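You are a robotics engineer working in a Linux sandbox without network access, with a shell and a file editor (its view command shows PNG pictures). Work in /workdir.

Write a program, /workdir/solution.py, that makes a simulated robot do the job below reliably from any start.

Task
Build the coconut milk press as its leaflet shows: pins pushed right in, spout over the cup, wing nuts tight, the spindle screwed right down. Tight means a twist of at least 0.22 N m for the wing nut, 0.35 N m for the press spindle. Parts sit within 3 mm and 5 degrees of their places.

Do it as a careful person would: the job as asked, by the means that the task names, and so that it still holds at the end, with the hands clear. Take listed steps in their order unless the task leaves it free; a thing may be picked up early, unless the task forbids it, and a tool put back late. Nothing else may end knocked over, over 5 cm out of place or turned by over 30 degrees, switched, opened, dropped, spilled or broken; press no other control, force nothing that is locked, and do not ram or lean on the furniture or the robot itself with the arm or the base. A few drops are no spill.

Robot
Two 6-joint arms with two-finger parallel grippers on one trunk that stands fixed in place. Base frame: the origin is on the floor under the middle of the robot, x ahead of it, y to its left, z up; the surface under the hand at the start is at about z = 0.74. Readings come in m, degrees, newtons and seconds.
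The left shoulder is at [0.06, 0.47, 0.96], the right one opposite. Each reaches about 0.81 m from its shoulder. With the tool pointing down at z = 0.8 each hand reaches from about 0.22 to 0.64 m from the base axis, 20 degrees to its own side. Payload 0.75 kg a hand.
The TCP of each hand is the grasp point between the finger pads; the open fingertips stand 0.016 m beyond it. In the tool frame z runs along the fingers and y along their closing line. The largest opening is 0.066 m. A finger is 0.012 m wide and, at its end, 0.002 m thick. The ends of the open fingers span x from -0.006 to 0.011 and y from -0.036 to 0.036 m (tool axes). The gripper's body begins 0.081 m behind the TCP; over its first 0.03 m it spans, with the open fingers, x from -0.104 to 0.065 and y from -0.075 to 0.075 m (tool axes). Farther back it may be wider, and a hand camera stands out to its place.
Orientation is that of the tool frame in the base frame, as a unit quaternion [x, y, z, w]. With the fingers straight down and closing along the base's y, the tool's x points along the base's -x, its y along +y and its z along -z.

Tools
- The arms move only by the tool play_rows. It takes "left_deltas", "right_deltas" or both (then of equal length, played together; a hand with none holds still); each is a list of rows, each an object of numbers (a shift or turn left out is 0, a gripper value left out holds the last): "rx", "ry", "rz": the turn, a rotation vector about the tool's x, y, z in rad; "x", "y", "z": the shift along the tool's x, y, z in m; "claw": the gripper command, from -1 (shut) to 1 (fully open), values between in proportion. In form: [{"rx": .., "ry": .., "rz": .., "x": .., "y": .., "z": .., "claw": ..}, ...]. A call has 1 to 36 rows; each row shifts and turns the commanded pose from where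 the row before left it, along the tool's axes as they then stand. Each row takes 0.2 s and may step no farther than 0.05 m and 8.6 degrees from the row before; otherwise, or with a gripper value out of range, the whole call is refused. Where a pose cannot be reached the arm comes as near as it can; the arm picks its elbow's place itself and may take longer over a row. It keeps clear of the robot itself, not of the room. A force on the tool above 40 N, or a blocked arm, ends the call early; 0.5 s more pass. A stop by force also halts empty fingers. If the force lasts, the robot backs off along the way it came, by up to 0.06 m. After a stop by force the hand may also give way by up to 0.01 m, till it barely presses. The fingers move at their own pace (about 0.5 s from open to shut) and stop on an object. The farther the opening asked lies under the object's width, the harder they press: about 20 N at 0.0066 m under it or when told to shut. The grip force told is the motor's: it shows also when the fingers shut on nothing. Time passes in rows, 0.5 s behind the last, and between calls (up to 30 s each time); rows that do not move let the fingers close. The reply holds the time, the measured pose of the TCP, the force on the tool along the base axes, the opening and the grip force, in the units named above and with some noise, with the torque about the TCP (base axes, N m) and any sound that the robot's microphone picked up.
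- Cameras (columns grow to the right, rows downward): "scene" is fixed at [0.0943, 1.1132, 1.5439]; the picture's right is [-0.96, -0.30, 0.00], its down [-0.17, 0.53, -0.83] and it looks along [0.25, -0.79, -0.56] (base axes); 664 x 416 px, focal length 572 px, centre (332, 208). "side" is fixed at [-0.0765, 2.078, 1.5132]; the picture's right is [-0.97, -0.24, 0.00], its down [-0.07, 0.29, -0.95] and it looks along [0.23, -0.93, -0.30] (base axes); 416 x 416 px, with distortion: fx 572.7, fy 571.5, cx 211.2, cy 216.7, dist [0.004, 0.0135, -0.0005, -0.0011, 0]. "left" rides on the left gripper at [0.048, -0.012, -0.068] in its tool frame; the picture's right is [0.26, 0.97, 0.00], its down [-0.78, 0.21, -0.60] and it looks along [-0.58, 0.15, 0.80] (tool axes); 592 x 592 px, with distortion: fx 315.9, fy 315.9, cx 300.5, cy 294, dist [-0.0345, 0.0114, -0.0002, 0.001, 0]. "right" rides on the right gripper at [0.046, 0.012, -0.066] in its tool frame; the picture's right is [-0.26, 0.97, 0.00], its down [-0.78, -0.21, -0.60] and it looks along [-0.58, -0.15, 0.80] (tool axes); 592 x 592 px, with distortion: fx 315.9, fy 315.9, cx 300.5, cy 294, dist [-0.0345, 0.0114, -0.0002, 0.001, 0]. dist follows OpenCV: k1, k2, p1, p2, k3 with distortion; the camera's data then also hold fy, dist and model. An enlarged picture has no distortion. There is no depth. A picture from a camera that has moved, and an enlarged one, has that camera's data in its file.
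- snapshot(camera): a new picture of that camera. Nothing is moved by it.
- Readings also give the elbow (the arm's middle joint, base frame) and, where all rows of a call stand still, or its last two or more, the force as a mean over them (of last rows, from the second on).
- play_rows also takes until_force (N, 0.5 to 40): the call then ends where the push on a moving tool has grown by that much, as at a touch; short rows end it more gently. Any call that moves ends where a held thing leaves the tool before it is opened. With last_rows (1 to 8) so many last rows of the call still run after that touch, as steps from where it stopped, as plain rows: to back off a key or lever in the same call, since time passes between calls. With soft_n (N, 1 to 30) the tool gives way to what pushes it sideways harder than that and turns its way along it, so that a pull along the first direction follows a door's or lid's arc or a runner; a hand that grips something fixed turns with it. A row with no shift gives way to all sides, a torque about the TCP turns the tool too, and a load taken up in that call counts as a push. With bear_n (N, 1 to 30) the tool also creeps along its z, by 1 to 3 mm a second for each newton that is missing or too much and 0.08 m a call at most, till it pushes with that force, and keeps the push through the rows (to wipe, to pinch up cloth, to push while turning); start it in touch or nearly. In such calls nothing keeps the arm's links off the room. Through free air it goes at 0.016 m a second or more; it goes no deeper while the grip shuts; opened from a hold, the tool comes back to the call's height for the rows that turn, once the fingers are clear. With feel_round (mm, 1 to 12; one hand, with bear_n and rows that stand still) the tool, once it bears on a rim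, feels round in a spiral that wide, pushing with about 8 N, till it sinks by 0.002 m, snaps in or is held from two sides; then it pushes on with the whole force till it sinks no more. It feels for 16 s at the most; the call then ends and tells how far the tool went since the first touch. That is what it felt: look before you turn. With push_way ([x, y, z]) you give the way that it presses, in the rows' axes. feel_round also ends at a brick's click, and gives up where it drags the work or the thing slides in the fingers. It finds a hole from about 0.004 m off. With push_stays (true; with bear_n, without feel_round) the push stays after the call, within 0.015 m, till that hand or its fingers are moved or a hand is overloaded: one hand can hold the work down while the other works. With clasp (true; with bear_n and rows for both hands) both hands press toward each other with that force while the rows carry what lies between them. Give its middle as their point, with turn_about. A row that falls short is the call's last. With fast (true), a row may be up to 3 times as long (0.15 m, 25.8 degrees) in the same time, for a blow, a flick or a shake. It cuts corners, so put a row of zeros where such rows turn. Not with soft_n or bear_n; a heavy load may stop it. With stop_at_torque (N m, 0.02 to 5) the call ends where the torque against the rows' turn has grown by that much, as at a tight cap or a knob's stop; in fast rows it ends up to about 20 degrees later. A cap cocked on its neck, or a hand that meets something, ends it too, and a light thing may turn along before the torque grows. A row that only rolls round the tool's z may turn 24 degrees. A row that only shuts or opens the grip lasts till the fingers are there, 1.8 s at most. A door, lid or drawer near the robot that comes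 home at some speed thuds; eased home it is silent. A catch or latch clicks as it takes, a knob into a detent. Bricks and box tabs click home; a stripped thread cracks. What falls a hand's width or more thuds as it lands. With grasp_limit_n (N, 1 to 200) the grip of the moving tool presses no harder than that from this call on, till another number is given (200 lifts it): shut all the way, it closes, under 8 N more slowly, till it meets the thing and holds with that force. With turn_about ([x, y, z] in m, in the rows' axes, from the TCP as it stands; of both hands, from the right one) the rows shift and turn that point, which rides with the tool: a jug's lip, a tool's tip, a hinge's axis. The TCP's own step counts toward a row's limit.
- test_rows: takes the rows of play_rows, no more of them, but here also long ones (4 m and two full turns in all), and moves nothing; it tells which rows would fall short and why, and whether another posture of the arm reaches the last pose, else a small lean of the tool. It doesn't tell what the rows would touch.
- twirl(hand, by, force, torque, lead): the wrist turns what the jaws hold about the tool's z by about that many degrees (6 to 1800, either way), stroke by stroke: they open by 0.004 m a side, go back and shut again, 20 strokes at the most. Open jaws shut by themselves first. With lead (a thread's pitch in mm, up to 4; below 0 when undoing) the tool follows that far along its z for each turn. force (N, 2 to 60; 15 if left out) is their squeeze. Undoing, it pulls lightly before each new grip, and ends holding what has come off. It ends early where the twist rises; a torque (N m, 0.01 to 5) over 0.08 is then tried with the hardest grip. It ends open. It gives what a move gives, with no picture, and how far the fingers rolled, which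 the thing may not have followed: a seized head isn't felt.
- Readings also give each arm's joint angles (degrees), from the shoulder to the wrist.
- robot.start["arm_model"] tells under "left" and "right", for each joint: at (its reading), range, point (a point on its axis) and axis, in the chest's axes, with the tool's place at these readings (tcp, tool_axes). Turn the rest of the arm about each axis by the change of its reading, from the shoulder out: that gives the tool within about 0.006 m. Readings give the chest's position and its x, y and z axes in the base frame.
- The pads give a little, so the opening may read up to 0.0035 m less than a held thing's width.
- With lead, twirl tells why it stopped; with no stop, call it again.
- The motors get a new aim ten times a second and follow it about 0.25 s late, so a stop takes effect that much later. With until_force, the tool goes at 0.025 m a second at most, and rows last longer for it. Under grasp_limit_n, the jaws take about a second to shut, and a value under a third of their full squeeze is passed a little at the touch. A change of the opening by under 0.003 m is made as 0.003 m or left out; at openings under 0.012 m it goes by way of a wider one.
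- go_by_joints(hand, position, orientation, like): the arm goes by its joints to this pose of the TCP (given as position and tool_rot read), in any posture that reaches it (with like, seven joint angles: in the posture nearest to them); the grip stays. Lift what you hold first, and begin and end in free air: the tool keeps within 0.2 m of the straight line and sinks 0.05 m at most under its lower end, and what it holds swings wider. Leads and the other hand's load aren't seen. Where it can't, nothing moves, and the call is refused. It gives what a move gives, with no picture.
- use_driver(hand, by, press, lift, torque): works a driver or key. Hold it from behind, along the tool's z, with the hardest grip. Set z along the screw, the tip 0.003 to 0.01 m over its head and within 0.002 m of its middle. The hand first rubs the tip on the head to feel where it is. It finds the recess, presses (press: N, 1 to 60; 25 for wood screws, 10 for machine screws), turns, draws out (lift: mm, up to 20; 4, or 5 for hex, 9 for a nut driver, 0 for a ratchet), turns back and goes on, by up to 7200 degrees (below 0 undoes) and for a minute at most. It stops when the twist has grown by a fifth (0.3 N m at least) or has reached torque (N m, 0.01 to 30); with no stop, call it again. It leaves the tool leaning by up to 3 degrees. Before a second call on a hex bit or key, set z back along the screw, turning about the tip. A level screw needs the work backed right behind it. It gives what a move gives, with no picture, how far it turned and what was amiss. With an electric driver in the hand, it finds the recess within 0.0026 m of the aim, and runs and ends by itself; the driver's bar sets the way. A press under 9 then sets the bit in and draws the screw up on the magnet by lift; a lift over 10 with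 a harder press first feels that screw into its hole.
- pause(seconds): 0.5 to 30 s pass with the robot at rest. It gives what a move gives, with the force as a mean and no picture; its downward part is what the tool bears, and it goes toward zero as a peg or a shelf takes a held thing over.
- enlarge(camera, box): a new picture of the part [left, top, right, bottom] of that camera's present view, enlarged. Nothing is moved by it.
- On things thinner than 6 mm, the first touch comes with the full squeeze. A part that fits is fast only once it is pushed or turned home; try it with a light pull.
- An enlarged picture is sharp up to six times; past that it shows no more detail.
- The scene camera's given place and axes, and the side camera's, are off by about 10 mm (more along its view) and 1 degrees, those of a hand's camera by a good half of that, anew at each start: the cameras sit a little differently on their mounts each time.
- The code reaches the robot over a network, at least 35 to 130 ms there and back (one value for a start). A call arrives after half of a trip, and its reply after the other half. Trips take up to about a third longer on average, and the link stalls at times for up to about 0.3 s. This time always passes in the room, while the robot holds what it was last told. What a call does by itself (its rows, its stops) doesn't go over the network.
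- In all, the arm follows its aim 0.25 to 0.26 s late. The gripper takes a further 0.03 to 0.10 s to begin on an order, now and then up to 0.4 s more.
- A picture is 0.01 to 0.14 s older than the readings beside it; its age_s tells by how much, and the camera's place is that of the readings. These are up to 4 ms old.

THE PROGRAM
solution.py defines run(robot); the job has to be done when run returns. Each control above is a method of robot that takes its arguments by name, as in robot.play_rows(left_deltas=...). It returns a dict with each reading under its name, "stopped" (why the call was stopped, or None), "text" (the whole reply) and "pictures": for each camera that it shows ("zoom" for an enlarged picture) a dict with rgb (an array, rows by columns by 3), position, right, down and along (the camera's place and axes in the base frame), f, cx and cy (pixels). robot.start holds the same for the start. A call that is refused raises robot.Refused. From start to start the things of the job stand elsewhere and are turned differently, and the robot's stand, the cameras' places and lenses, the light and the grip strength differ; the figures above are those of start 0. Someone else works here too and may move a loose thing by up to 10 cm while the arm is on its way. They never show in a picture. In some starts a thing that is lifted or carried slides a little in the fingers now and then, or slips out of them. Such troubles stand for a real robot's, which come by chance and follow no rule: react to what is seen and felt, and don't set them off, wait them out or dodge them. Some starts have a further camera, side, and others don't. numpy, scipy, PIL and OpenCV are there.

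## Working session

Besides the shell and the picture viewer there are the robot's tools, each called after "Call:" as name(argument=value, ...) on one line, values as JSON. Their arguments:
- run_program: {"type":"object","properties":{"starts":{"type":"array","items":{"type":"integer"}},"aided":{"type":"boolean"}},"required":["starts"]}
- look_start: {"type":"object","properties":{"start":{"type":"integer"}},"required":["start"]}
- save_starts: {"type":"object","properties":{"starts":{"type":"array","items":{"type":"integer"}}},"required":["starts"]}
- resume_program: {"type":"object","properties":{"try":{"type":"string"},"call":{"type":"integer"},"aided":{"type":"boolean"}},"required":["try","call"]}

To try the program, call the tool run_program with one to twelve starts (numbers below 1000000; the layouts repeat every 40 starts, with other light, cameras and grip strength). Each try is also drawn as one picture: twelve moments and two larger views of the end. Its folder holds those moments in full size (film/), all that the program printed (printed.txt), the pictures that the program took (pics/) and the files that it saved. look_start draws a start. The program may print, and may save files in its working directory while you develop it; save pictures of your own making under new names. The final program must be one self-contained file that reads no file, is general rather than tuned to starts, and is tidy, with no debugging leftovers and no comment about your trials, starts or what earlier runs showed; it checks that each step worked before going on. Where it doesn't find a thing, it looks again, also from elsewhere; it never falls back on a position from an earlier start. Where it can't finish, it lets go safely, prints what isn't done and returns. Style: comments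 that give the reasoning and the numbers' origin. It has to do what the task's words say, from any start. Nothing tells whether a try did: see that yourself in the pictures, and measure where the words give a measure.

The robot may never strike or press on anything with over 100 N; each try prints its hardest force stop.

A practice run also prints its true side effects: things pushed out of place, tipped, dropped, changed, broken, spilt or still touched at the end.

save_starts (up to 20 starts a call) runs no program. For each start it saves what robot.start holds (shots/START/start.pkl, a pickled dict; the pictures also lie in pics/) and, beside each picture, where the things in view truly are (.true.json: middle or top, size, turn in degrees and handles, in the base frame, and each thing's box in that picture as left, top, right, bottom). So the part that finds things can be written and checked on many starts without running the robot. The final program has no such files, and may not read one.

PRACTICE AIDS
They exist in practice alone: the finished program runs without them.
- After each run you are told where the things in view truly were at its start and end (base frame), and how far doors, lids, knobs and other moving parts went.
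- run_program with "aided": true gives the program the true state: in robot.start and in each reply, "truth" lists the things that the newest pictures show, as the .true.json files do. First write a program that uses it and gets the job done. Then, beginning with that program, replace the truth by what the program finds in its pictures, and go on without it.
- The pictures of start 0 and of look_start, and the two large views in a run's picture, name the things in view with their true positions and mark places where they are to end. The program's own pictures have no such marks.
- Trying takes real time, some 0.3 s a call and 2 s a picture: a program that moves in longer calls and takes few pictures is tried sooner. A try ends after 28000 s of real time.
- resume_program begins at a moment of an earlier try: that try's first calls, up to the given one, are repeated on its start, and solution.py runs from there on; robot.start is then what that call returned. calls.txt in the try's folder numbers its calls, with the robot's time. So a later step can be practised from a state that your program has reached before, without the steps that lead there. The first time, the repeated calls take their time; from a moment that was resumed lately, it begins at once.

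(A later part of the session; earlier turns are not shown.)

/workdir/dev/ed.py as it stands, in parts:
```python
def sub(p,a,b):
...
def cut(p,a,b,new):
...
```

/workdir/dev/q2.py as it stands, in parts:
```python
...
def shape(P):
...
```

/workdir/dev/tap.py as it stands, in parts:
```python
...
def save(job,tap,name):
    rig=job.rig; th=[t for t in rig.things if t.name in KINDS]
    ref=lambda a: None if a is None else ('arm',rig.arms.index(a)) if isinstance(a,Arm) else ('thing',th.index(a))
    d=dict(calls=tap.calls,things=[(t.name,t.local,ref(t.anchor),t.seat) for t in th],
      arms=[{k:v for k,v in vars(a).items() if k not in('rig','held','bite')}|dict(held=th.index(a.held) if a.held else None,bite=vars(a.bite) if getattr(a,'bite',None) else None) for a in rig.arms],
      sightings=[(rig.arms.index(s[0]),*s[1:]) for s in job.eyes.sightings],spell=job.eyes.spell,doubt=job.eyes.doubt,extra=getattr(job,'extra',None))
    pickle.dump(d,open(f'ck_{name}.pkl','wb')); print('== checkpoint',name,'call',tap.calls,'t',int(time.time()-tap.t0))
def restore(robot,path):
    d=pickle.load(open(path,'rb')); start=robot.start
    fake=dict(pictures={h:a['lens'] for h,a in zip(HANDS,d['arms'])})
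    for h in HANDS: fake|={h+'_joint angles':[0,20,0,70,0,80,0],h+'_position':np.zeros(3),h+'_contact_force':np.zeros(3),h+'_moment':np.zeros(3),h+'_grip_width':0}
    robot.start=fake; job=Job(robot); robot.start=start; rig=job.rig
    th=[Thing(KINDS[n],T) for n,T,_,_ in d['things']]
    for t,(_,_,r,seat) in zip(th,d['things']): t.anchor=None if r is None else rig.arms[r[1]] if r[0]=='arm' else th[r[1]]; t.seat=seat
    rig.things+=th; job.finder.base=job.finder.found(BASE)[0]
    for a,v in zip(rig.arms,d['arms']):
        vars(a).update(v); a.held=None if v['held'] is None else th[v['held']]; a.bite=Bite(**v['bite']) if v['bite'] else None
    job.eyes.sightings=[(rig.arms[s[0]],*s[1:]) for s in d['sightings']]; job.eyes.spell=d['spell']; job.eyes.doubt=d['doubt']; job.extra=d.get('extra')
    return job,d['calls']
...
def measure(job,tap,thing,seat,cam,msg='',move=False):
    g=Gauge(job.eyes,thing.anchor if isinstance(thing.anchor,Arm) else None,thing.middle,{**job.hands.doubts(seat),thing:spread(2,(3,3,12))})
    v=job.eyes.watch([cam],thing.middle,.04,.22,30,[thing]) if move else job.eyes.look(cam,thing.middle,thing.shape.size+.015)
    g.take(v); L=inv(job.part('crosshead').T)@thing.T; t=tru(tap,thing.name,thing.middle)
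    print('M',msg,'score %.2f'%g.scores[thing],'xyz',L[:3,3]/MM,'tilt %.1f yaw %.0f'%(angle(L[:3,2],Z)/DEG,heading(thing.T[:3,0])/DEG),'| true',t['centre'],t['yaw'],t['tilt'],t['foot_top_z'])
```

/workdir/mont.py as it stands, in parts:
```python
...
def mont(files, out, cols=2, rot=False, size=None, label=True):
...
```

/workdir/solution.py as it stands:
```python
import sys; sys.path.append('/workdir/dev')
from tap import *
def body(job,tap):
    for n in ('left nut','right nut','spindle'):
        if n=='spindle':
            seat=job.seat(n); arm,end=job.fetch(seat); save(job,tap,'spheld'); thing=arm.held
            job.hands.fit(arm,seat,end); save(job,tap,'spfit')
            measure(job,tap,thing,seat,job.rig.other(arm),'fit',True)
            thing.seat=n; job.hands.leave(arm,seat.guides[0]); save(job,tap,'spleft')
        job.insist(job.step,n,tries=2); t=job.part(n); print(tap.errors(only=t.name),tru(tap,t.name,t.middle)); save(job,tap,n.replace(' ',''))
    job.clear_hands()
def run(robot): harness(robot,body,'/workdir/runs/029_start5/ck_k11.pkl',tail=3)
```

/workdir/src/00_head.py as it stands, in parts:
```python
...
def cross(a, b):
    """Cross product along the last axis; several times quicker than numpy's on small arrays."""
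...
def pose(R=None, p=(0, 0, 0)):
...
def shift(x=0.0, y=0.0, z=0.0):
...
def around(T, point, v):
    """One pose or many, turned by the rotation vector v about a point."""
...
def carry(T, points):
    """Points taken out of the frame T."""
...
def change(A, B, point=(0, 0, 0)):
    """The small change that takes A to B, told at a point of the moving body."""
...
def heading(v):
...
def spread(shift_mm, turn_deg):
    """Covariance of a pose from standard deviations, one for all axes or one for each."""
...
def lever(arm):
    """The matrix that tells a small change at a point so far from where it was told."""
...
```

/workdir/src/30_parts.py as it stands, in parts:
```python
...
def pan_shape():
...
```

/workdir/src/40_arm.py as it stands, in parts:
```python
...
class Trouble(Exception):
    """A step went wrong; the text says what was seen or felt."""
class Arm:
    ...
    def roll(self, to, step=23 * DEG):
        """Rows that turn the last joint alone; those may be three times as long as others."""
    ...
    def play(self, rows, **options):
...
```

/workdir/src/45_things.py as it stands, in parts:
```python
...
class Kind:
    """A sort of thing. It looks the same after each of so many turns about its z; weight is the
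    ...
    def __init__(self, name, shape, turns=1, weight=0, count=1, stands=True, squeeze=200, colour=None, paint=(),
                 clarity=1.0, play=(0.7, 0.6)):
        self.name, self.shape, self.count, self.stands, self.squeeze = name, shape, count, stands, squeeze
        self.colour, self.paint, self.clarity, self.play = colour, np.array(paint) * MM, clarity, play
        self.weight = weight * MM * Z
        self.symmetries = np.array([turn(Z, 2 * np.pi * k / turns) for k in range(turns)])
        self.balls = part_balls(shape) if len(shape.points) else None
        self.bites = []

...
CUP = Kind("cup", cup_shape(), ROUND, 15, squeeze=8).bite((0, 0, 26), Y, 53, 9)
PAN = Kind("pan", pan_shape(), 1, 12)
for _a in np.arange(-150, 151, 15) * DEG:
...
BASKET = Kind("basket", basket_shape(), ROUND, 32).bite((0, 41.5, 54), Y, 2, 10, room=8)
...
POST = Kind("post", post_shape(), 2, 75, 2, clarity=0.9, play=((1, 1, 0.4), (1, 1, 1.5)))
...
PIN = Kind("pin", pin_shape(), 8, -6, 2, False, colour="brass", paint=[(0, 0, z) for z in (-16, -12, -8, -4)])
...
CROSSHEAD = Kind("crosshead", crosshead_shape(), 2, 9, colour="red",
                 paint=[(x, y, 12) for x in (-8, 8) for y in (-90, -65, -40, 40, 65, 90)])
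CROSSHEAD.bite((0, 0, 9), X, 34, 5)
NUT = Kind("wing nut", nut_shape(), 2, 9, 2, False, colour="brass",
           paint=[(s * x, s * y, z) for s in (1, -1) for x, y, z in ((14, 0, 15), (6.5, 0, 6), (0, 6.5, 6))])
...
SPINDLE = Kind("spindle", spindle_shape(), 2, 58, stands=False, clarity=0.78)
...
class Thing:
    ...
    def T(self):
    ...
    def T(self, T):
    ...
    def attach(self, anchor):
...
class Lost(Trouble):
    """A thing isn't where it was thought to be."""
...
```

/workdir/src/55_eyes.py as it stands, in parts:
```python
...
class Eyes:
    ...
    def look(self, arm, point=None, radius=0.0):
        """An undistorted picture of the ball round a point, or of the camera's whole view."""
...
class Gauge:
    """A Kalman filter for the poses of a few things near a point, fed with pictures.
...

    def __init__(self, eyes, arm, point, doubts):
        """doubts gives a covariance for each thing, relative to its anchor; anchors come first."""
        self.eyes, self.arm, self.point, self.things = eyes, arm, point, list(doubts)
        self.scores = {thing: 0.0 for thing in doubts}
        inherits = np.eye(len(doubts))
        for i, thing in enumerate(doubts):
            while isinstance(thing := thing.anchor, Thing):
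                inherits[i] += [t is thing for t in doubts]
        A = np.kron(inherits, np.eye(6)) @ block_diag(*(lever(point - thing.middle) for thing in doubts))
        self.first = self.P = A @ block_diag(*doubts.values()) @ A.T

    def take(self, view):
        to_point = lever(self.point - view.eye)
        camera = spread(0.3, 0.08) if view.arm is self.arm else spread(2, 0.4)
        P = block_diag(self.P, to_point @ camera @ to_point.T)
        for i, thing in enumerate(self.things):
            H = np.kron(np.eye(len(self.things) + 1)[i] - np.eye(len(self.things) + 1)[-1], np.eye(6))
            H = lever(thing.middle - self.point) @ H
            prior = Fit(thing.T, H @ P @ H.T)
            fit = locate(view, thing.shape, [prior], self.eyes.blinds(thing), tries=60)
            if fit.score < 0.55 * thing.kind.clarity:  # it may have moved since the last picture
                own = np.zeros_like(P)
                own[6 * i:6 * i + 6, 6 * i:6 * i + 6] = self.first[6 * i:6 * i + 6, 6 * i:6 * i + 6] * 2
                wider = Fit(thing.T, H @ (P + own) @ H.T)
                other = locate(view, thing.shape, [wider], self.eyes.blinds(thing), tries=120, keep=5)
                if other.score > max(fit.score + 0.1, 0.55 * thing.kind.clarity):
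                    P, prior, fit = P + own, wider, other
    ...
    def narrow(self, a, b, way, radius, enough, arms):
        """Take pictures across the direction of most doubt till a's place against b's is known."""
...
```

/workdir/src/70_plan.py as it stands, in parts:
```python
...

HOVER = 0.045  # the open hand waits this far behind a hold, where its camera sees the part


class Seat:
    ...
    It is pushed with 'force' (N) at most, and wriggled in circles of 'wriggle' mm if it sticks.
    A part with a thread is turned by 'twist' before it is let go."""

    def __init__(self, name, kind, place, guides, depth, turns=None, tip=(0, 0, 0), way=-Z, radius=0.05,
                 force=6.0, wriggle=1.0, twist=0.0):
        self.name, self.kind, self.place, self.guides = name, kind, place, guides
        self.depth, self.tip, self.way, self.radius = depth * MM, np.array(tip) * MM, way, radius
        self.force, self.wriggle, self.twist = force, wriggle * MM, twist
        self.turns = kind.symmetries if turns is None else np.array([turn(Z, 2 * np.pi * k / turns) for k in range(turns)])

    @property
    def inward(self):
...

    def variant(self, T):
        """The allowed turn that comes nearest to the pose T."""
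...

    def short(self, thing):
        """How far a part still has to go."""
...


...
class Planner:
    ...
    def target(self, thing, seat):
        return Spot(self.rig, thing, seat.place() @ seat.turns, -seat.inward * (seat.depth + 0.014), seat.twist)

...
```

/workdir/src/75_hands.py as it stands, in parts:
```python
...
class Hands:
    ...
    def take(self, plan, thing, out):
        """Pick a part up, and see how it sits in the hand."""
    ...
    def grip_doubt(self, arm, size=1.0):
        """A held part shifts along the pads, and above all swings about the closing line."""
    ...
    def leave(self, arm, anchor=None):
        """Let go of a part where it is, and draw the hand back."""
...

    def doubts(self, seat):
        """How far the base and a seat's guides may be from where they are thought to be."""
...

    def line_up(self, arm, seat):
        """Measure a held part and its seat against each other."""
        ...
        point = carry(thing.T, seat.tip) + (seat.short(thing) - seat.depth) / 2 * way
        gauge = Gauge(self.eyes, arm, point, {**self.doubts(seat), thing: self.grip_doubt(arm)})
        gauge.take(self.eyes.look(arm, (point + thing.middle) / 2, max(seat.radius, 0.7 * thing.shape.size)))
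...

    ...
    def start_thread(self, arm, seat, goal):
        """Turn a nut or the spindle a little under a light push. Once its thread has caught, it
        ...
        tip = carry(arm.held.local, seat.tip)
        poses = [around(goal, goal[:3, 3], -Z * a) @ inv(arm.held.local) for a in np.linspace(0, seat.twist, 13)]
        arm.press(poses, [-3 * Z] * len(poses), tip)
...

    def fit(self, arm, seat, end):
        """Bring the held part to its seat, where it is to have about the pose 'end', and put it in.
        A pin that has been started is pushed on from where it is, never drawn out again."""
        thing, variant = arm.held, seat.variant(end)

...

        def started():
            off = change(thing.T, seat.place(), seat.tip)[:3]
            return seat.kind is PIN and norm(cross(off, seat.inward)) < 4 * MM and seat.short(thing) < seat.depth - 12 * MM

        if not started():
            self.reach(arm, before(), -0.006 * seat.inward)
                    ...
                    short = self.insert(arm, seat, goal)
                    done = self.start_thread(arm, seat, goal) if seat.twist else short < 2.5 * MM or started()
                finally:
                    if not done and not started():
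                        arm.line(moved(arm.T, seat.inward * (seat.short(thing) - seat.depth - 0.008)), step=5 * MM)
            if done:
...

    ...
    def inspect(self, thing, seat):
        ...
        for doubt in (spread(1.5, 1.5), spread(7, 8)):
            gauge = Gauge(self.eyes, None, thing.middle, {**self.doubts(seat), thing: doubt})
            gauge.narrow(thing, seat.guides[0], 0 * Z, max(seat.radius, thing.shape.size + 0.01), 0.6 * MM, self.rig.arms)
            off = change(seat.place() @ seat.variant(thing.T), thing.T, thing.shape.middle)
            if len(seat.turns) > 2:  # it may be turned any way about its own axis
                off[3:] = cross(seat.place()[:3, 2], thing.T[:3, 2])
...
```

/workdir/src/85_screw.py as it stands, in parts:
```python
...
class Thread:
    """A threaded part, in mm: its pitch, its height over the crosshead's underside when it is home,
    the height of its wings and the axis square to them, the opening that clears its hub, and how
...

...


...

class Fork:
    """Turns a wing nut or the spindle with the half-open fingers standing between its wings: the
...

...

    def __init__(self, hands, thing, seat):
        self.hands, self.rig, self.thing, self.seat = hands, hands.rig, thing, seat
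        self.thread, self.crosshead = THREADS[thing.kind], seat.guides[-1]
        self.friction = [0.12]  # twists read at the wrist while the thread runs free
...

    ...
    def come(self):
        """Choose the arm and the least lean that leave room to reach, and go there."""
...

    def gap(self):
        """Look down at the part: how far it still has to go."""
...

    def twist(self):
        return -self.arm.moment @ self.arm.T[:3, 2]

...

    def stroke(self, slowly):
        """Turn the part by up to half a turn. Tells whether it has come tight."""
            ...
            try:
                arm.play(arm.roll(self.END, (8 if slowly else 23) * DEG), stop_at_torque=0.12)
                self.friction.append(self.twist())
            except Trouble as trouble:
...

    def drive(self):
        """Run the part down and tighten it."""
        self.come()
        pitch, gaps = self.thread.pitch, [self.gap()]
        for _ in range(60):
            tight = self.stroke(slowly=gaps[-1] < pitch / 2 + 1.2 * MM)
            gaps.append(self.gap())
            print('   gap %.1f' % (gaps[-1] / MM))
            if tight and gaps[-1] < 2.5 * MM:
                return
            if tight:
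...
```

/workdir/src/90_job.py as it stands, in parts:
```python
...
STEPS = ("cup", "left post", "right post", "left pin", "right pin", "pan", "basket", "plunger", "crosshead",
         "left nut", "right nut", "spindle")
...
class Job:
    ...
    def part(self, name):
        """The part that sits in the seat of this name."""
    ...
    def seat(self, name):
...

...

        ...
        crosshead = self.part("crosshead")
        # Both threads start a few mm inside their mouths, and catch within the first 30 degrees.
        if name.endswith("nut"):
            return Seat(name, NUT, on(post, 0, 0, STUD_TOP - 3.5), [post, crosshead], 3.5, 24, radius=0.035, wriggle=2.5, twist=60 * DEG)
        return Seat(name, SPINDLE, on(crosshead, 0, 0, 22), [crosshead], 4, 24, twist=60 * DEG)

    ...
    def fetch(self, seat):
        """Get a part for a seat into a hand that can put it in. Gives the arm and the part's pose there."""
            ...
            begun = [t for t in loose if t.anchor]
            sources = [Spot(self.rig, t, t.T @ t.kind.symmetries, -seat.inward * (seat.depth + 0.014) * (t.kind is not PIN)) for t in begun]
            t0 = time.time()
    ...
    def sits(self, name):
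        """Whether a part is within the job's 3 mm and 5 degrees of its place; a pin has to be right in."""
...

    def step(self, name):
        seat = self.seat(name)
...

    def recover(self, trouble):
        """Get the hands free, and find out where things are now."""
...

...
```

```bash
cd /workdir; sed -n 14,75p runs/031_start5/log.txt; python -c "
from mont import mont; import glob
mont(['runs/031_start5/ov/%03d.jpg'%i for i in (1,4,5,6,7,10)],'v/m2.png',3,size=500)"
```

```text
      v1 left crosshead 0.79 share 0.26 [-1.17 -1.77 -2.16  0.77 -0.59 -0.66]
      v1 left wing nut 0.77 share 0.91 [ 0.44  0.1   0.27 -1.07  0.63  3.02]
   gap 0.3
base [-3.6, 0.7, 0.2]; wing nut [-3.4, 1.3, 0.0]; wing nut [0.3, -2.9, 4.4] {'centre': [0.395, 0.046, 0.917], 'yaw': 72.0, 'tilt': 0, 'foot_top_z': [0.906, 0.929]}
== checkpoint leftnut call 595 t 51
right nut plan 0.22 ('right', array([ 0.,  0., 19.]), 10, 80) 0.1s
   v2 hover 0.81 [-2.34  1.98 -5.33  0.55 -0.11 -0.93]
   width 40.3 of 41.5 [ 0.27  1.28  0.86  0.21 -0.04  0.57]
      v3 right wing nut 0.83 share 0.95 [ 0.17 -0.52  0.88 -0.2  -0.63 -0.06]
      v4 right base 0.86 share 0.06 [-0.25 -2.22 -0.18  0.02  0.01  0.51]
      v4 right post 0.80 share 0.12 [-0.88  0.5   0.01 -0.57  0.01  0.62]
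      v4 right crosshead 0.80 share 0.20 [ 0.91 -0.33  0.3  -0.34  0.86 -0.02]
      v4 right wing nut 0.86 share 0.95 [ 0.26 -0.04  0.24  0.06  0.06  0.02]
     doubt 1.24 [-0.83  0.56 -0.03]
      v5 left base 0.00 share 0.00 [0. 0. 0. 0. 0. 0.]
      v5 left post 0.73 share 0.07 [-1.05  0.79 -0.58  0.25  0.29  0.  ]
      v5 left crosshead 0.90 share 0.18 [-0.74 -0.83 -0.44 -0.39  0.22 -0.31]
      v5 left wing nut 0.75 share 0.41 [ 0.42 -1.18 -1.46  0.01 -0.41 -0.06]
     doubt 0.24 [0.13 0.93 0.35]
   lined up, doubt 0.24 [ 0.83  2.37 -8.86  0.68  0.18  1.02]
      F 0 short -0.1 [-0.35 -0.25] [1.  0.3 1.8]
   thread: short -1.6 rise 0.8 [ 1.5  0.5 -9.1]
   fork right lean 0 cost 0.00
      v6 right base 0.80 share 0.05 [ 0.19  1.84  0.02  0.34 -0.08 -0.26]
      v6 right post 0.95 share 0.21 [ 0.76  0.11  0.03 -0.18 -0.21 -1.05]
      v6 right crosshead 0.90 share 0.21 [0.6  0.05 0.59 0.18 0.68 0.11]
      v6 right wing nut 0.79 share 0.98 [ 0.27 -1.79 -0.65 -0.96 -0.97  1.21]
      stroke [ 0.09 -2.54 -2.43] twist 0.08
      v7 right base 0.85 share 0.05 [ 0.72 -0.13 -0.23 -0.11 -1.79  0.14]
      v7 right post 0.00 share 0.00 [0. 0. 0. 0. 0. 0.]
      v7 right crosshead 0.86 share 0.14 [ 2.37  0.97  2.32 -0.37 -2.07 -0.1 ]
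      v7 right wing nut 0.77 share 0.99 [ 3.77 -1.17 -2.97 -0.21  1.47 -5.31]
   gap 5.7
      stroke [ 0.55 -2.58 -1.49] twist 0.08
      v8 right base 0.88 share 0.05 [-0.26 -0.01  0.1   0.01 -0.6   0.16]
      v8 right post 0.00 share 0.00 [0. 0. 0. 0. 0. 0.]
      v8 right crosshead 0.81 share 0.15 [ 2.76 -2.32 -3.36  0.11 -0.41  0.12]
      v8 right wing nut 0.77 share 0.98 [ 1.2   0.9   1.93 -0.    0.25 -3.59]
   gap 6.8
      stroke [ 0.99 -2.72 -2.22] twist 0.13
      v9 right base 0.85 share 0.06 [-0.47 -0.1  -1.14 -0.03 -0.45  0.3 ]
      v9 right post 0.00 share 0.00 [0. 0. 0. 0. 0. 0.]
      v9 right crosshead 0.82 share 0.16 [ 1.86 -0.91 -0.72  0.1   0.13 -0.28]
      v9 right wing nut 0.78 share 0.96 [ 0.38  1.09  2.41 -0.25  0.24 -0.52]
   gap 8.2
      stroke [-0.08 -2.38 -2.21] twist 0.06
      v10 right base 0.86 share 0.06 [-0.24 -0.17 -0.6  -0.11 -0.24  0.15]
      v10 right post 0.00 share 0.00 [0. 0. 0. 0. 0. 0.]
      v10 right crosshead 0.84 share 0.17 [ 1.08 -0.24  0.14 -0.11  0.01 -0.09]
      v10 right wing nut 0.78 share 0.98 [ 0.3   0.03  0.9   0.12 -0.25 -4.49]
   gap 8.1
      stroke [-0.06 -2.48 -1.24] twist 0.12
      v11 right base 0.86 share 0.06 [ 0.12  1.39 -1.1   0.    0.13  0.15]
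      v11 right post 0.00 share 0.00 [0. 0. 0. 0. 0. 0.]
      v11 right crosshead 0.71 share 0.18 [-0.3  -1.04  1.46  0.14  0.47 -0.04]
      v11 right wing nut 0.77 share 0.93 [-0.49 -0.56  0.64 -0.31 -0.16  1.31]
   gap 7.6
      stroke [ 1.4  -2.19 -1.8 ] twist 0.14
      v12 right base 0.88 share 0.06 [-0.13 -1.38  0.08 -0.26 -0.21  0.02]
      v12 right post 0.87 share 0.40 [-3.48  2.75 -0.21 -1.27 -3.06  0.79]
      v12 right crosshead 0.76 share 0.15 [ 0.92 -0.46 -0.64  0.06 -0.44 -0.02]
      v12 right wing nut 0.75 share 0.99 [ 2.29 -0.06 -0.53  0.75  0.87 -5.73]
```

View /workdir/v/m2.png

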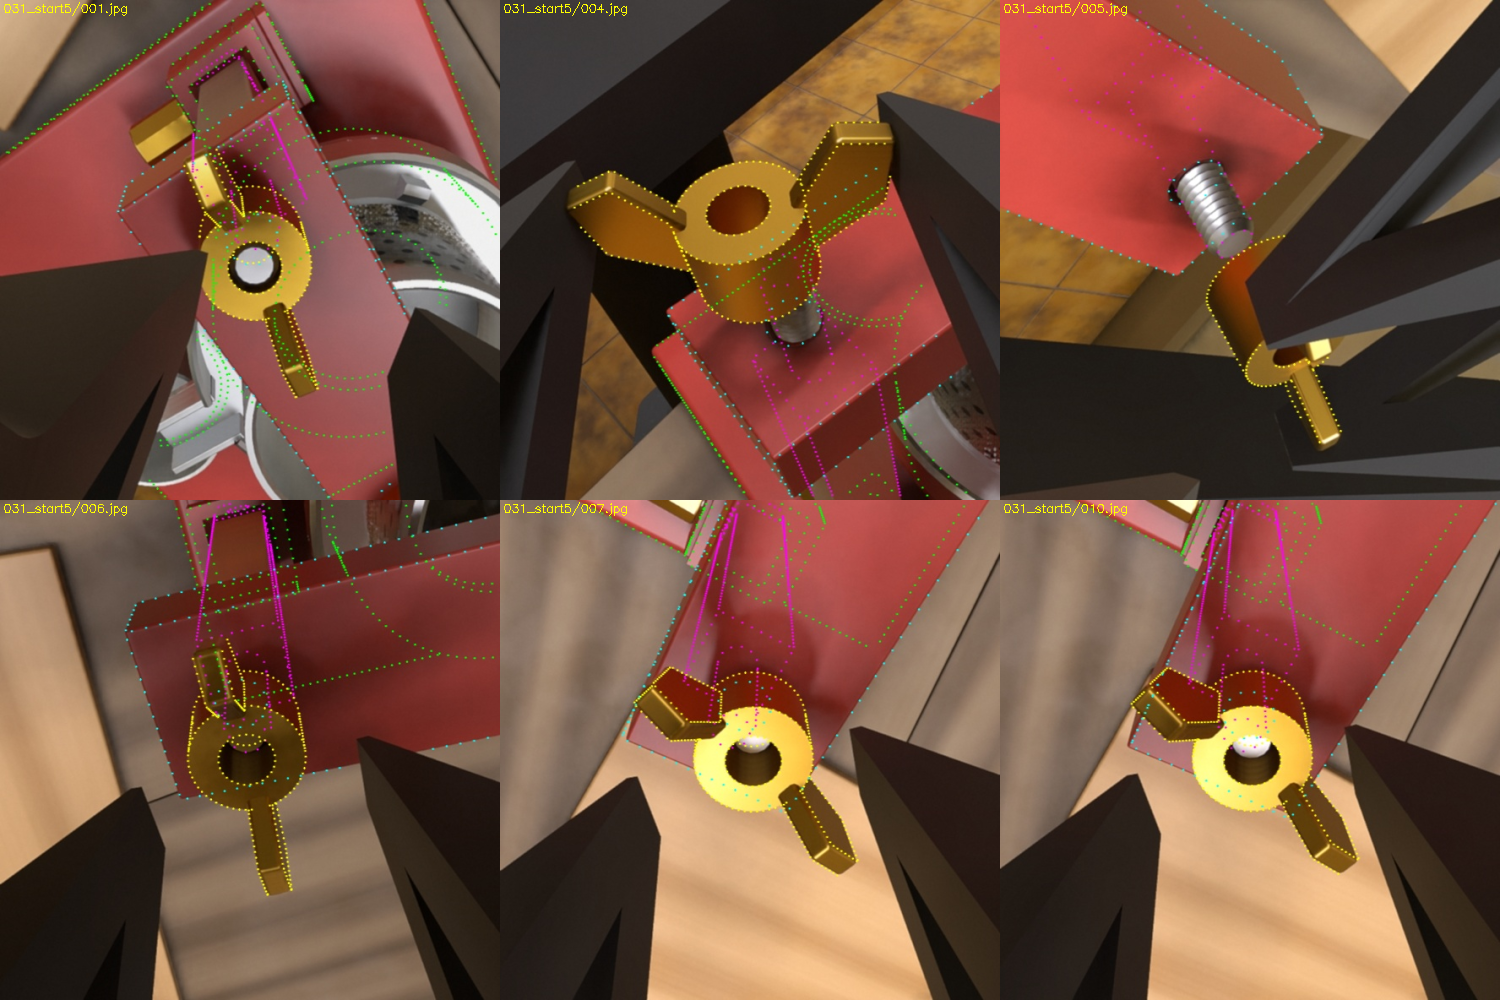

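```bash
cd /workdir; cat > /tmp/e.py <<'E'
import sys; sys.path.append('/workdir/dev')
from ed import *
sub('55_eyes.py','''    def __init__(self, eyes, arm, point, doubts):
        """doubts gives a covariance for each thing, relative to its anchor; anchors come first."""
        self.eyes, self.arm, self.point, self.things = eyes, arm, point, list(doubts)
        self.scores = {thing: 0.0 for thing in doubts}
''','''    def __init__(self, eyes, arm, point, doubts, watched=None):
        """doubts gives a covariance for each thing, relative to its anchor; anchors come first.
        Those that aren't watched only follow the others."""
        self.eyes, self.arm, self.point, self.things = eyes, arm, point, list(doubts)
        self.scores = {thing: 0.0 for thing in watched or doubts}
''')
sub('55_eyes.py','''        for i, thing in enumerate(self.things):
            H = np.kron''','''        for i, thing in enumerate(self.things):
            if thing not in self.scores:
                continue
            H = np.kron''')
cut('75_hands.py','    def doubts(self, seat):','    def line_up','''    def gauge(self, arm, point, seat, thing, doubt):
        """A Gauge for a part and its seat's guides, which have some play on the base."""
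        doubts = {self.finder.base: spread(2.5, 0.5)}
        for guide in reversed(seat.guides):
            doubts.setdefault(guide, spread(*guide.kind.play))
        if seat.kind is NUT:  # the stud has only 0.7 mm of play in the crosshead's hole
            post, crosshead = seat.guides
            post.attach(crosshead)
            hole = lever(post.middle - carry(post.T, (SHOULDER_Z + 16) * MM * Z))
            doubts[post] = hole @ spread((0.5, 0.5, 0.3), (0.8, 0.8, 1.5)) @ hole.T
        return Gauge(self.eyes, arm, point, {**doubts, thing: doubt}, [*seat.guides, thing])

''')
sub('75_hands.py','gauge = Gauge(self.eyes, arm, point, {**self.doubts(seat), thing: self.grip_doubt(arm)})','gauge = self.gauge(arm, point, seat, thing, self.grip_doubt(arm))')
sub('75_hands.py','''            gauge = Gauge(self.eyes, None, thing.middle, {**self.doubts(seat), thing: doubt})
            gauge.narrow(thing, seat.guides[0], 0 * Z, max(seat.radius, thing.shape.size + 0.01), 0.6 * MM, self.rig.arms)
            off = change(seat.place() @ seat.variant(thing.T), thing.T, thing.shape.middle)
''','''            gauge = self.gauge(None, thing.middle, seat, thing, doubt)
            gauge.narrow(thing, seat.guides[-1], 0 * Z, max(seat.radius, thing.shape.size + 0.01), 0.6 * MM, self.rig.arms)
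            off = change(seat.place() @ shift(z=-seat.travel) @ seat.variant(thing.T), thing.T, thing.shape.middle)
''')
sub('75_hands.py','''        A pin that has been started is pushed on from where it is, never drawn out again."""''','''        A pin or a thread that has been started goes on from where it is."""''')
sub('75_hands.py','''            return seat.kind is PIN and norm(cross(off, seat.inward)) < 4 * MM and seat.short(thing) < seat.depth - 12 * MM

        if not started():''','''            return norm(cross(off, seat.inward)) < 4 * MM and seat.short(thing) < seat.depth - (12 * MM if seat.kind is PIN else 0)

        if not started():''')
sub('75_hands.py','''                    done = self.start_thread(arm, seat, goal) if seat.twist else short < 2.5 * MM or started()
                finally:
                    if not done and not started():
''','''                    done = self.start_thread(arm, seat, goal) if seat.travel else short < 2.5 * MM or seat.kind is PIN and started()
                finally:
                    if not done and not (seat.kind is PIN and started()):
''')
sub('75_hands.py','np.linspace(0, seat.twist, 13)','np.linspace(0, TWIST, 13)')
sub('70_plan.py','''    A part with a thread is turned by 'twist' before it is let go."""''','''    From there a part with a thread is screwed down by 'travel' mm."""''')
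sub('70_plan.py','wriggle=1.0, twist=0.0):','wriggle=1.0, travel=0.0):')
sub('70_plan.py','self.force, self.wriggle, self.twist = force, wriggle * MM, twist','self.force, self.wriggle, self.travel = force, wriggle * MM, travel * MM')
sub('70_plan.py','(seat.depth + 0.014), seat.twist)','(seat.depth + 0.014), TWIST * bool(seat.travel))')
sub('70_plan.py','''where its camera sees the part
''','''where its camera sees the part
TWIST = 60 * DEG  # a thread is turned so far before it is let go: twice what it takes to catch
''')
sub('45_things.py','''for y in (-90, -65, -40, 40, 65, 90)])''','''for y in (-90, -65, -40, 40, 65, 90)], play=((2, 2, 0.5), (0.3, 0.3, 1.2)))''')
sub('45_things.py','PAN = Kind("pan", pan_shape(), 1, 12)','PAN = Kind("pan", pan_shape(), 1, 12, play=(0.6, (0.4, 0.4, 2)))')
sub('45_things.py','play=(0.7, 0.6)):','play=(0.8, 0.5)):')
sub('90_job.py','# Both threads start a few mm inside their mouths, and catch within the first 30 degrees.','# Both threads start a few mm inside their mouths.')
sub('90_job.py','wriggle=2.5, twist=60 * DEG)','wriggle=2.5, travel=8.5)')
sub('90_job.py','4, 24, twist=60 * DEG)','4, 24, travel=36.4)')
sub('90_job.py','-seat.inward * (seat.depth + 0.014) * (t.kind is not PIN)) for t in begun]','-seat.inward * (seat.depth + 0.014) * (t.kind not in (PIN, *THREADS))) for t in begun]')
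cut('90_job.py','    def step(self, name):','    def recover','''    def square_up(self):
        """Each measurement leaves some of the arm's error in the things. So start from how they must
        be: the base flat on the table, and the parts that guide others in the middle of their play."""
        base = self.finder.base
        base.T = pose(rot(heading(base.T[:3, 0]) * Z), (*base.T[:2, 3], TABLE))
        for name in self.done:
            thing, seat = self.part(name), self.seat(name)
            thing.attach(base)
            if thing.kind in (POST, PAN, BASKET, CROSSHEAD):
                thing.T = seat.place() @ seat.variant(thing.T)

    def step(self, name):
        self.square_up()
        seat = self.seat(name)
        if not self.part(name):
            arm, end = self.fetch(seat)
            thing = arm.held
            self.hands.fit(arm, seat, end)
            thing.seat = name
            self.hands.leave(arm, self.finder.base)
        thing = self.part(name)
        tight = not seat.travel or Fork(self.hands, thing, seat).drive()
        if not (tight and (self.sits(name) or self.sits(name))):  # a second look, before it is taken again
            thing.seat = None
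            raise Trouble(f"the {thing.name} doesn't sit right")
        self.done.append(name)

''')
cut('85_screw.py','    """A threaded part','class Fork','''    """A threaded part, in mm: its pitch, the height of its wings and the axis square to them, the
    opening that clears its hub, and how far past the wings' middle the fingertips go. torque is the
    least that counts as tight (N m)."""

    def __init__(self, pitch, wings, across, opening, past, torque):
        self.pitch, self.wings, self.opening, self.past = (v * MM for v in (pitch, wings, opening, past))
        self.across, self.torque = across, torque


THREADS = {NUT: Thread(1.25, 17, Y, 27, 8, 0.22), SPINDLE: Thread(3, 77, X, 40, 12, 0.35)}


''')
sub('85_screw.py','self.thread, self.crosshead = THREADS[thing.kind], seat.guides[-1]','self.thread = THREADS[thing.kind]')
cut('85_screw.py','    def gap(self):','    def twist','''    def look(self):
        """See how the part stands under the raised hand."""
        thing = self.thing
        for doubt in (spread(2, (0.7, 0.7, 10)), spread(4, (2, 2, 45))):
            gauge = Gauge(self.hands.eyes, self.arm, thing.middle, {thing: doubt})
            gauge.take(self.hands.eyes.look(self.arm, thing.middle, thing.shape.size + 0.015))
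            if gauge.scores[thing] > LIKELY:
                wings = carry(thing.T, self.thread.wings * Z)
                thing.T = around(thing.T, wings, cross(thing.T[:3, 2], Z))
                print('   z %.1f' % (wings[2] / MM))
                return
        raise Lost(thing)

''')
sub('85_screw.py','def stroke(self, slowly):','def stroke(self):')
sub('85_screw.py','''                arm.play(arm.roll(self.END, (8 if slowly else 23) * DEG), stop_at_torque=0.12)
''','''                # At this pace the stop comes some 15 degrees late, about where the part is tight.
                arm.play(arm.roll(self.END, 12 * DEG), stop_at_torque=0.12)
''')
cut('85_screw.py','    def drive(self):',None,'''    def drive(self):
        """Run the part down and tighten it. False if it doesn't come tight in the turns that takes."""
        self.come()
        for _ in range(int(2 * self.seat.travel / self.thread.pitch) + 8):
            self.look()
            if self.stroke():
                self.look()
                return True
        return False
''')
sub('../dev/tap.py','g=Gauge(job.eyes,thing.anchor if isinstance(thing.anchor,Arm) else None,thing.middle,{**job.hands.doubts(seat),thing:spread(2,(3,3,12))})','g=job.hands.gauge(thing.anchor if isinstance(thing.anchor,Arm) else None,thing.middle,seat,thing,spread(2,(3,3,12)))')
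sub('../dev/tap.py',"job.extra=d.get('extra')","job.extra=d.get('extra'); job.done=d.get('done') or [n for n in STEPS if job.part(n)]")
sub('../dev/tap.py',"extra=getattr(job,'extra',None))","extra=getattr(job,'extra',None),done=job.done)")
sub('../dev/tap.py',"not in('rig','held','bite')}","not in('rig','held','bite','tried')}")
E
python /tmp/e.py
sed -i "s/('left nut','right nut','spindle')/('right nut','spindle')/; s#029_start5/ck_k11#031_start5/ck_leftnut#; s/job.hands.leave(arm,seat.guides\[0\])/job.hands.leave(arm,job.finder.base)/; s/seat=job.seat(n); arm,end/job.square_up(); seat=job.seat(n); arm,end/" solution.py
```

```text
(no output)
```

Call:
resume_program(try="031_start5", call=595, aided=true)

```text
start 5: the program ran to its end; ended at 1483 s after 189 calls; force stops 0; side effects: none; picture: runs/032_start5/film.png
truly, at the start (base frame, m): press base middle [0.492, -0.052, 0.768], turned -96.0 degrees; white milk cup middle [0.542, 0.278, 0.767], turned -159.0 degrees; drip pan middle [0.404, 0.172, 0.763], turned -83.0 degrees; press basket middle [0.462, 0.386, 0.777], turned 94.0 degrees; press plunger middle [0.627, 0.154, 0.784], turned 14.0 degrees; press post middle [0.58, -0.283, 0.831], turned -105.0 degrees; locking pin middle [0.349, -0.2, 0.755], turned -22.0 degrees; press post middle [0.564, -0.341, 0.831], turned -105.0 degrees; locking pin middle [0.376, -0.291, 0.755], turned -105.0 degrees; press crosshead middle [0.471, -0.342, 0.761], turned -105.0 degrees; wing nut middle [0.316, -0.391, 0.756], turned 179.0 degrees; wing nut middle [0.389, -0.425, 0.756], turned -7.0 degrees; press spindle middle [0.599, -0.484, 0.754], turned -156.0 degrees; press frame board middle [0.461, -0.339, 0.765], turned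 -105.0 degrees; press basket board middle [0.456, 0.229, 0.744], turned -83.0 degrees
truly, at the end (base frame, m): press base middle [0.35, -0.027, 0.768], turned -100.0 degrees; white milk cup middle [0.29, -0.018, 0.771], turned 175.0 degrees; drip pan middle [0.368, -0.03, 0.803], turned -100.0 degrees; press basket middle [0.381, -0.033, 0.832], turned -111.0 degrees; press plunger middle [0.38, -0.033, 0.837], turned 33.0 degrees; press post middle [0.367, -0.111, 0.835], turned -101.0 degrees; locking pin middle [0.356, -0.109, 0.768], turned -99.0 degrees; press post middle [0.395, 0.046, 0.835], turned -101.0 degrees; locking pin middle [0.384, 0.048, 0.768], turned -101.0 degrees; press crosshead middle [0.381, -0.033, 0.903], turned 80.0 degrees; wing nut middle [0.367, -0.111, 0.917], turned -144.0 degrees; wing nut middle [0.395, 0.046, 0.917], turned 72.0 degrees; press spindle middle [0.381, -0.033, 0.919], turned 169.0 degrees; press frame board middle [0.461, -0.339, 0.765], turned -105.0 degrees; press basket board middle [0.456, 0.229, 0.744], turned -83.0 degrees
base [-3.0, -0.5, -2.5]; spindle [-3.1, 0.1, -2.8] {'centre': [0.381, -0.033, 0.919], 'yaw': 169.0, 'tilt': 0, 'foot_top_z': [0.876, 0.962]}
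== checkpoint spindle call 783 t 636
== checkpoint end call 784 t 638
```

```bash
cd /workdir; grep -v '^     doubt\|^      v' runs/032_start5/log.txt
```

```text
right nut plan 0.22 ('right', array([ 0.,  0., 19.]), 10, 80) 0.1s
   v0 hover 0.81 [-2.51  1.93 -5.55  0.54  0.01 -1.02]
   width 40.3 of 41.5 [0.06 1.19 1.13 0.16 0.01 0.8 ]
   lined up, doubt 0.24 [ 0.61  2.59 -8.93  0.99 -0.13  1.67]
      F 0 short -0.4 [0.36 0.93] [-5.7 -3.6  3.4]
   thread: short -0.9 rise 1.0 [  2.7   2.2 -11.3]
   fork right lean 0 cost 0.00
   z 930.2
      stroke [ 0.73 -2.43 -3.27] twist 0.11
   z 929.8
      stroke [-0.48 -1.57 -2.72] twist 0.10
   z 929.5
      stroke [ 1.13 -2.11 -3.93] twist 0.08
   z 929.0
      stroke [ 0.23 -1.24 -3.05] twist 0.12
   z 928.1
      stroke [ 1.79 -1.5  -2.62] twist 0.13
   z 927.5
      stroke [ 1.1  -0.77 -2.23] twist 0.09
   z 927.3
      stroke [ 0.78 -1.27 -2.21] twist 0.10
   z 926.4
      stroke [ 1.08 -2.1  -3.34] twist 0.15
   z 925.8
      stroke [-0.07 -2.   -2.52] twist 0.13
   z 925.0
      stroke [ 0.21 -1.41 -3.21] twist 0.08
   z 924.6
      stroke [-0.22 -2.14 -2.98] twist 0.14
   z 924.1
      stroke [ 0.83 -1.14 -3.71] twist 0.10
   z 923.6
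      roll 55 twist 0.22
      roll 63 twist 0.55
      roll 65 twist 0.58
      stroke [ 0.69 -1.71 -3.14] twist 0.10
   z 922.6
   inspect wing nut score 0.76 [-0.12 -0.14 -0.45 -0.61  0.36  0.  ]
base [-3.7, -0.5, -1.5]; wing nut [-7.5, -0.8, 1.5]; wing nut [-4.1, -0.7, -1.2] {'centre': [0.368, -0.111, 0.917], 'yaw': -144.0, 'tilt': 0, 'foot_top_z': [0.906, 0.929]}
== checkpoint rightnut call 689 t 329
spindle plan 0.89 ('right', array([ 0.,  0., 50.]), 23, 60) 0.1s
   v20 hover 0.81 [ 0.31 -0.39  1.66 -0.76 -0.22 -0.6 ]
   width 23.4 of 24.0 [-1.21  0.08  0.26  0.12  0.13  0.22]
== checkpoint spheld call 701 t 342
   lined up, doubt 0.20 [-0.23  1.57 -7.    1.29 -0.42  0.5 ]
      F 0 short -1.5 [ 0.28 -0.15] [0.1 1.  0.2]
   thread: short -11.6 rise 0.2 [ 3.3  4.5 -8.4]
== checkpoint spfit call 715 t 385
M fit score 0.78 xyz [0.15 1.23 5.96] tilt 1.8 yaw 79 | true [0.38, -0.034, 0.94] 169.0 2 [0.896, 0.984]
== checkpoint spleft call 720 t 398
   fork right lean 5 cost 0.40
   z 967.6
      stroke [-1.71  0.53  0.17] twist 0.14
   z 963.6
      stroke [-0.76  1.22  1.04] twist 0.17
   z 962.2
      stroke [ 0.34 -0.69  0.76] twist 0.18
   z 960.9
      stroke [ 0.01 -0.98  0.03] twist 0.17
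   z 960.0
      stroke [0.67 0.16 1.21] twist 0.13
   z 959.2
      stroke [ 0.06 -0.86  0.38] twist 0.15
   z 958.1
      stroke [-0.59  0.39 -0.37] twist 0.15
   z 957.3
      stroke [ 0.86 -0.79  2.82] twist 0.12
   z 956.4
      stroke [ 0.62 -0.95 -1.91] twist 0.18
   z 955.4
      stroke [ 0.84 -1.23  1.21] twist 0.14
   z 954.3
      stroke [-0.57 -1.09 -1.19] twist 0.15
   z 953.7
      roll 98 twist 0.14
      roll 105 twist 0.61
      roll 113 twist 0.78
      roll 115 twist 0.76
      roll 117 twist 1.40
      stroke [-0.26 -0.03 -0.74] twist 0.15
   z 952.3
   inspect spindle score 0.87 [ 0.11 -0.06  0.54  0.02  0.05  0.  ]
base [-3.0, -0.5, -2.5]; spindle [-3.1, 0.1, -2.8] {'centre': [0.381, -0.033, 0.919], 'yaw': 169.0, 'tilt': 0, 'foot_top_z': [0.876, 0.962]}
== checkpoint spindle call 783 t 636
== checkpoint end call 784 t 638
```

```bash
cd /workdir; ls; wc -l src/*.py; cat solution.py
```

```text
dev
mont.py
pics
runs
shots
solution.py
src
start0
tr.py
v
   152 src/00_head.py
   138 src/10_shape.py
   221 src/20_fit.py
   232 src/30_parts.py
   282 src/40_arm.py
   140 src/45_things.py
   121 src/50_rig.py
   236 src/55_eyes.py
   285 src/60_find.py
   174 src/70_plan.py
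   280 src/75_hands.py
    94 src/80_tow.py
   117 src/85_screw.py
   227 src/90_job.py
  2699 total
import sys; sys.path.append('/workdir/dev')
from tap import *
def body(job,tap):
    for n in ('right nut','spindle'):
        if n=='spindle':
            job.square_up(); seat=job.seat(n); arm,end=job.fetch(seat); save(job,tap,'spheld'); thing=arm.held
            job.hands.fit(arm,seat,end); save(job,tap,'spfit')
            measure(job,tap,thing,seat,job.rig.other(arm),'fit',True)
            thing.seat=n; job.hands.leave(arm,job.finder.base); save(job,tap,'spleft')
        job.insist(job.step,n,tries=2); t=job.part(n); print(tap.errors(only=t.name),tru(tap,t.name,t.middle)); save(job,tap,n.replace(' ',''))
    job.clear_hands()
def run(robot): harness(robot,body,'/workdir/runs/031_start5/ck_leftnut.pkl',tail=3)
```

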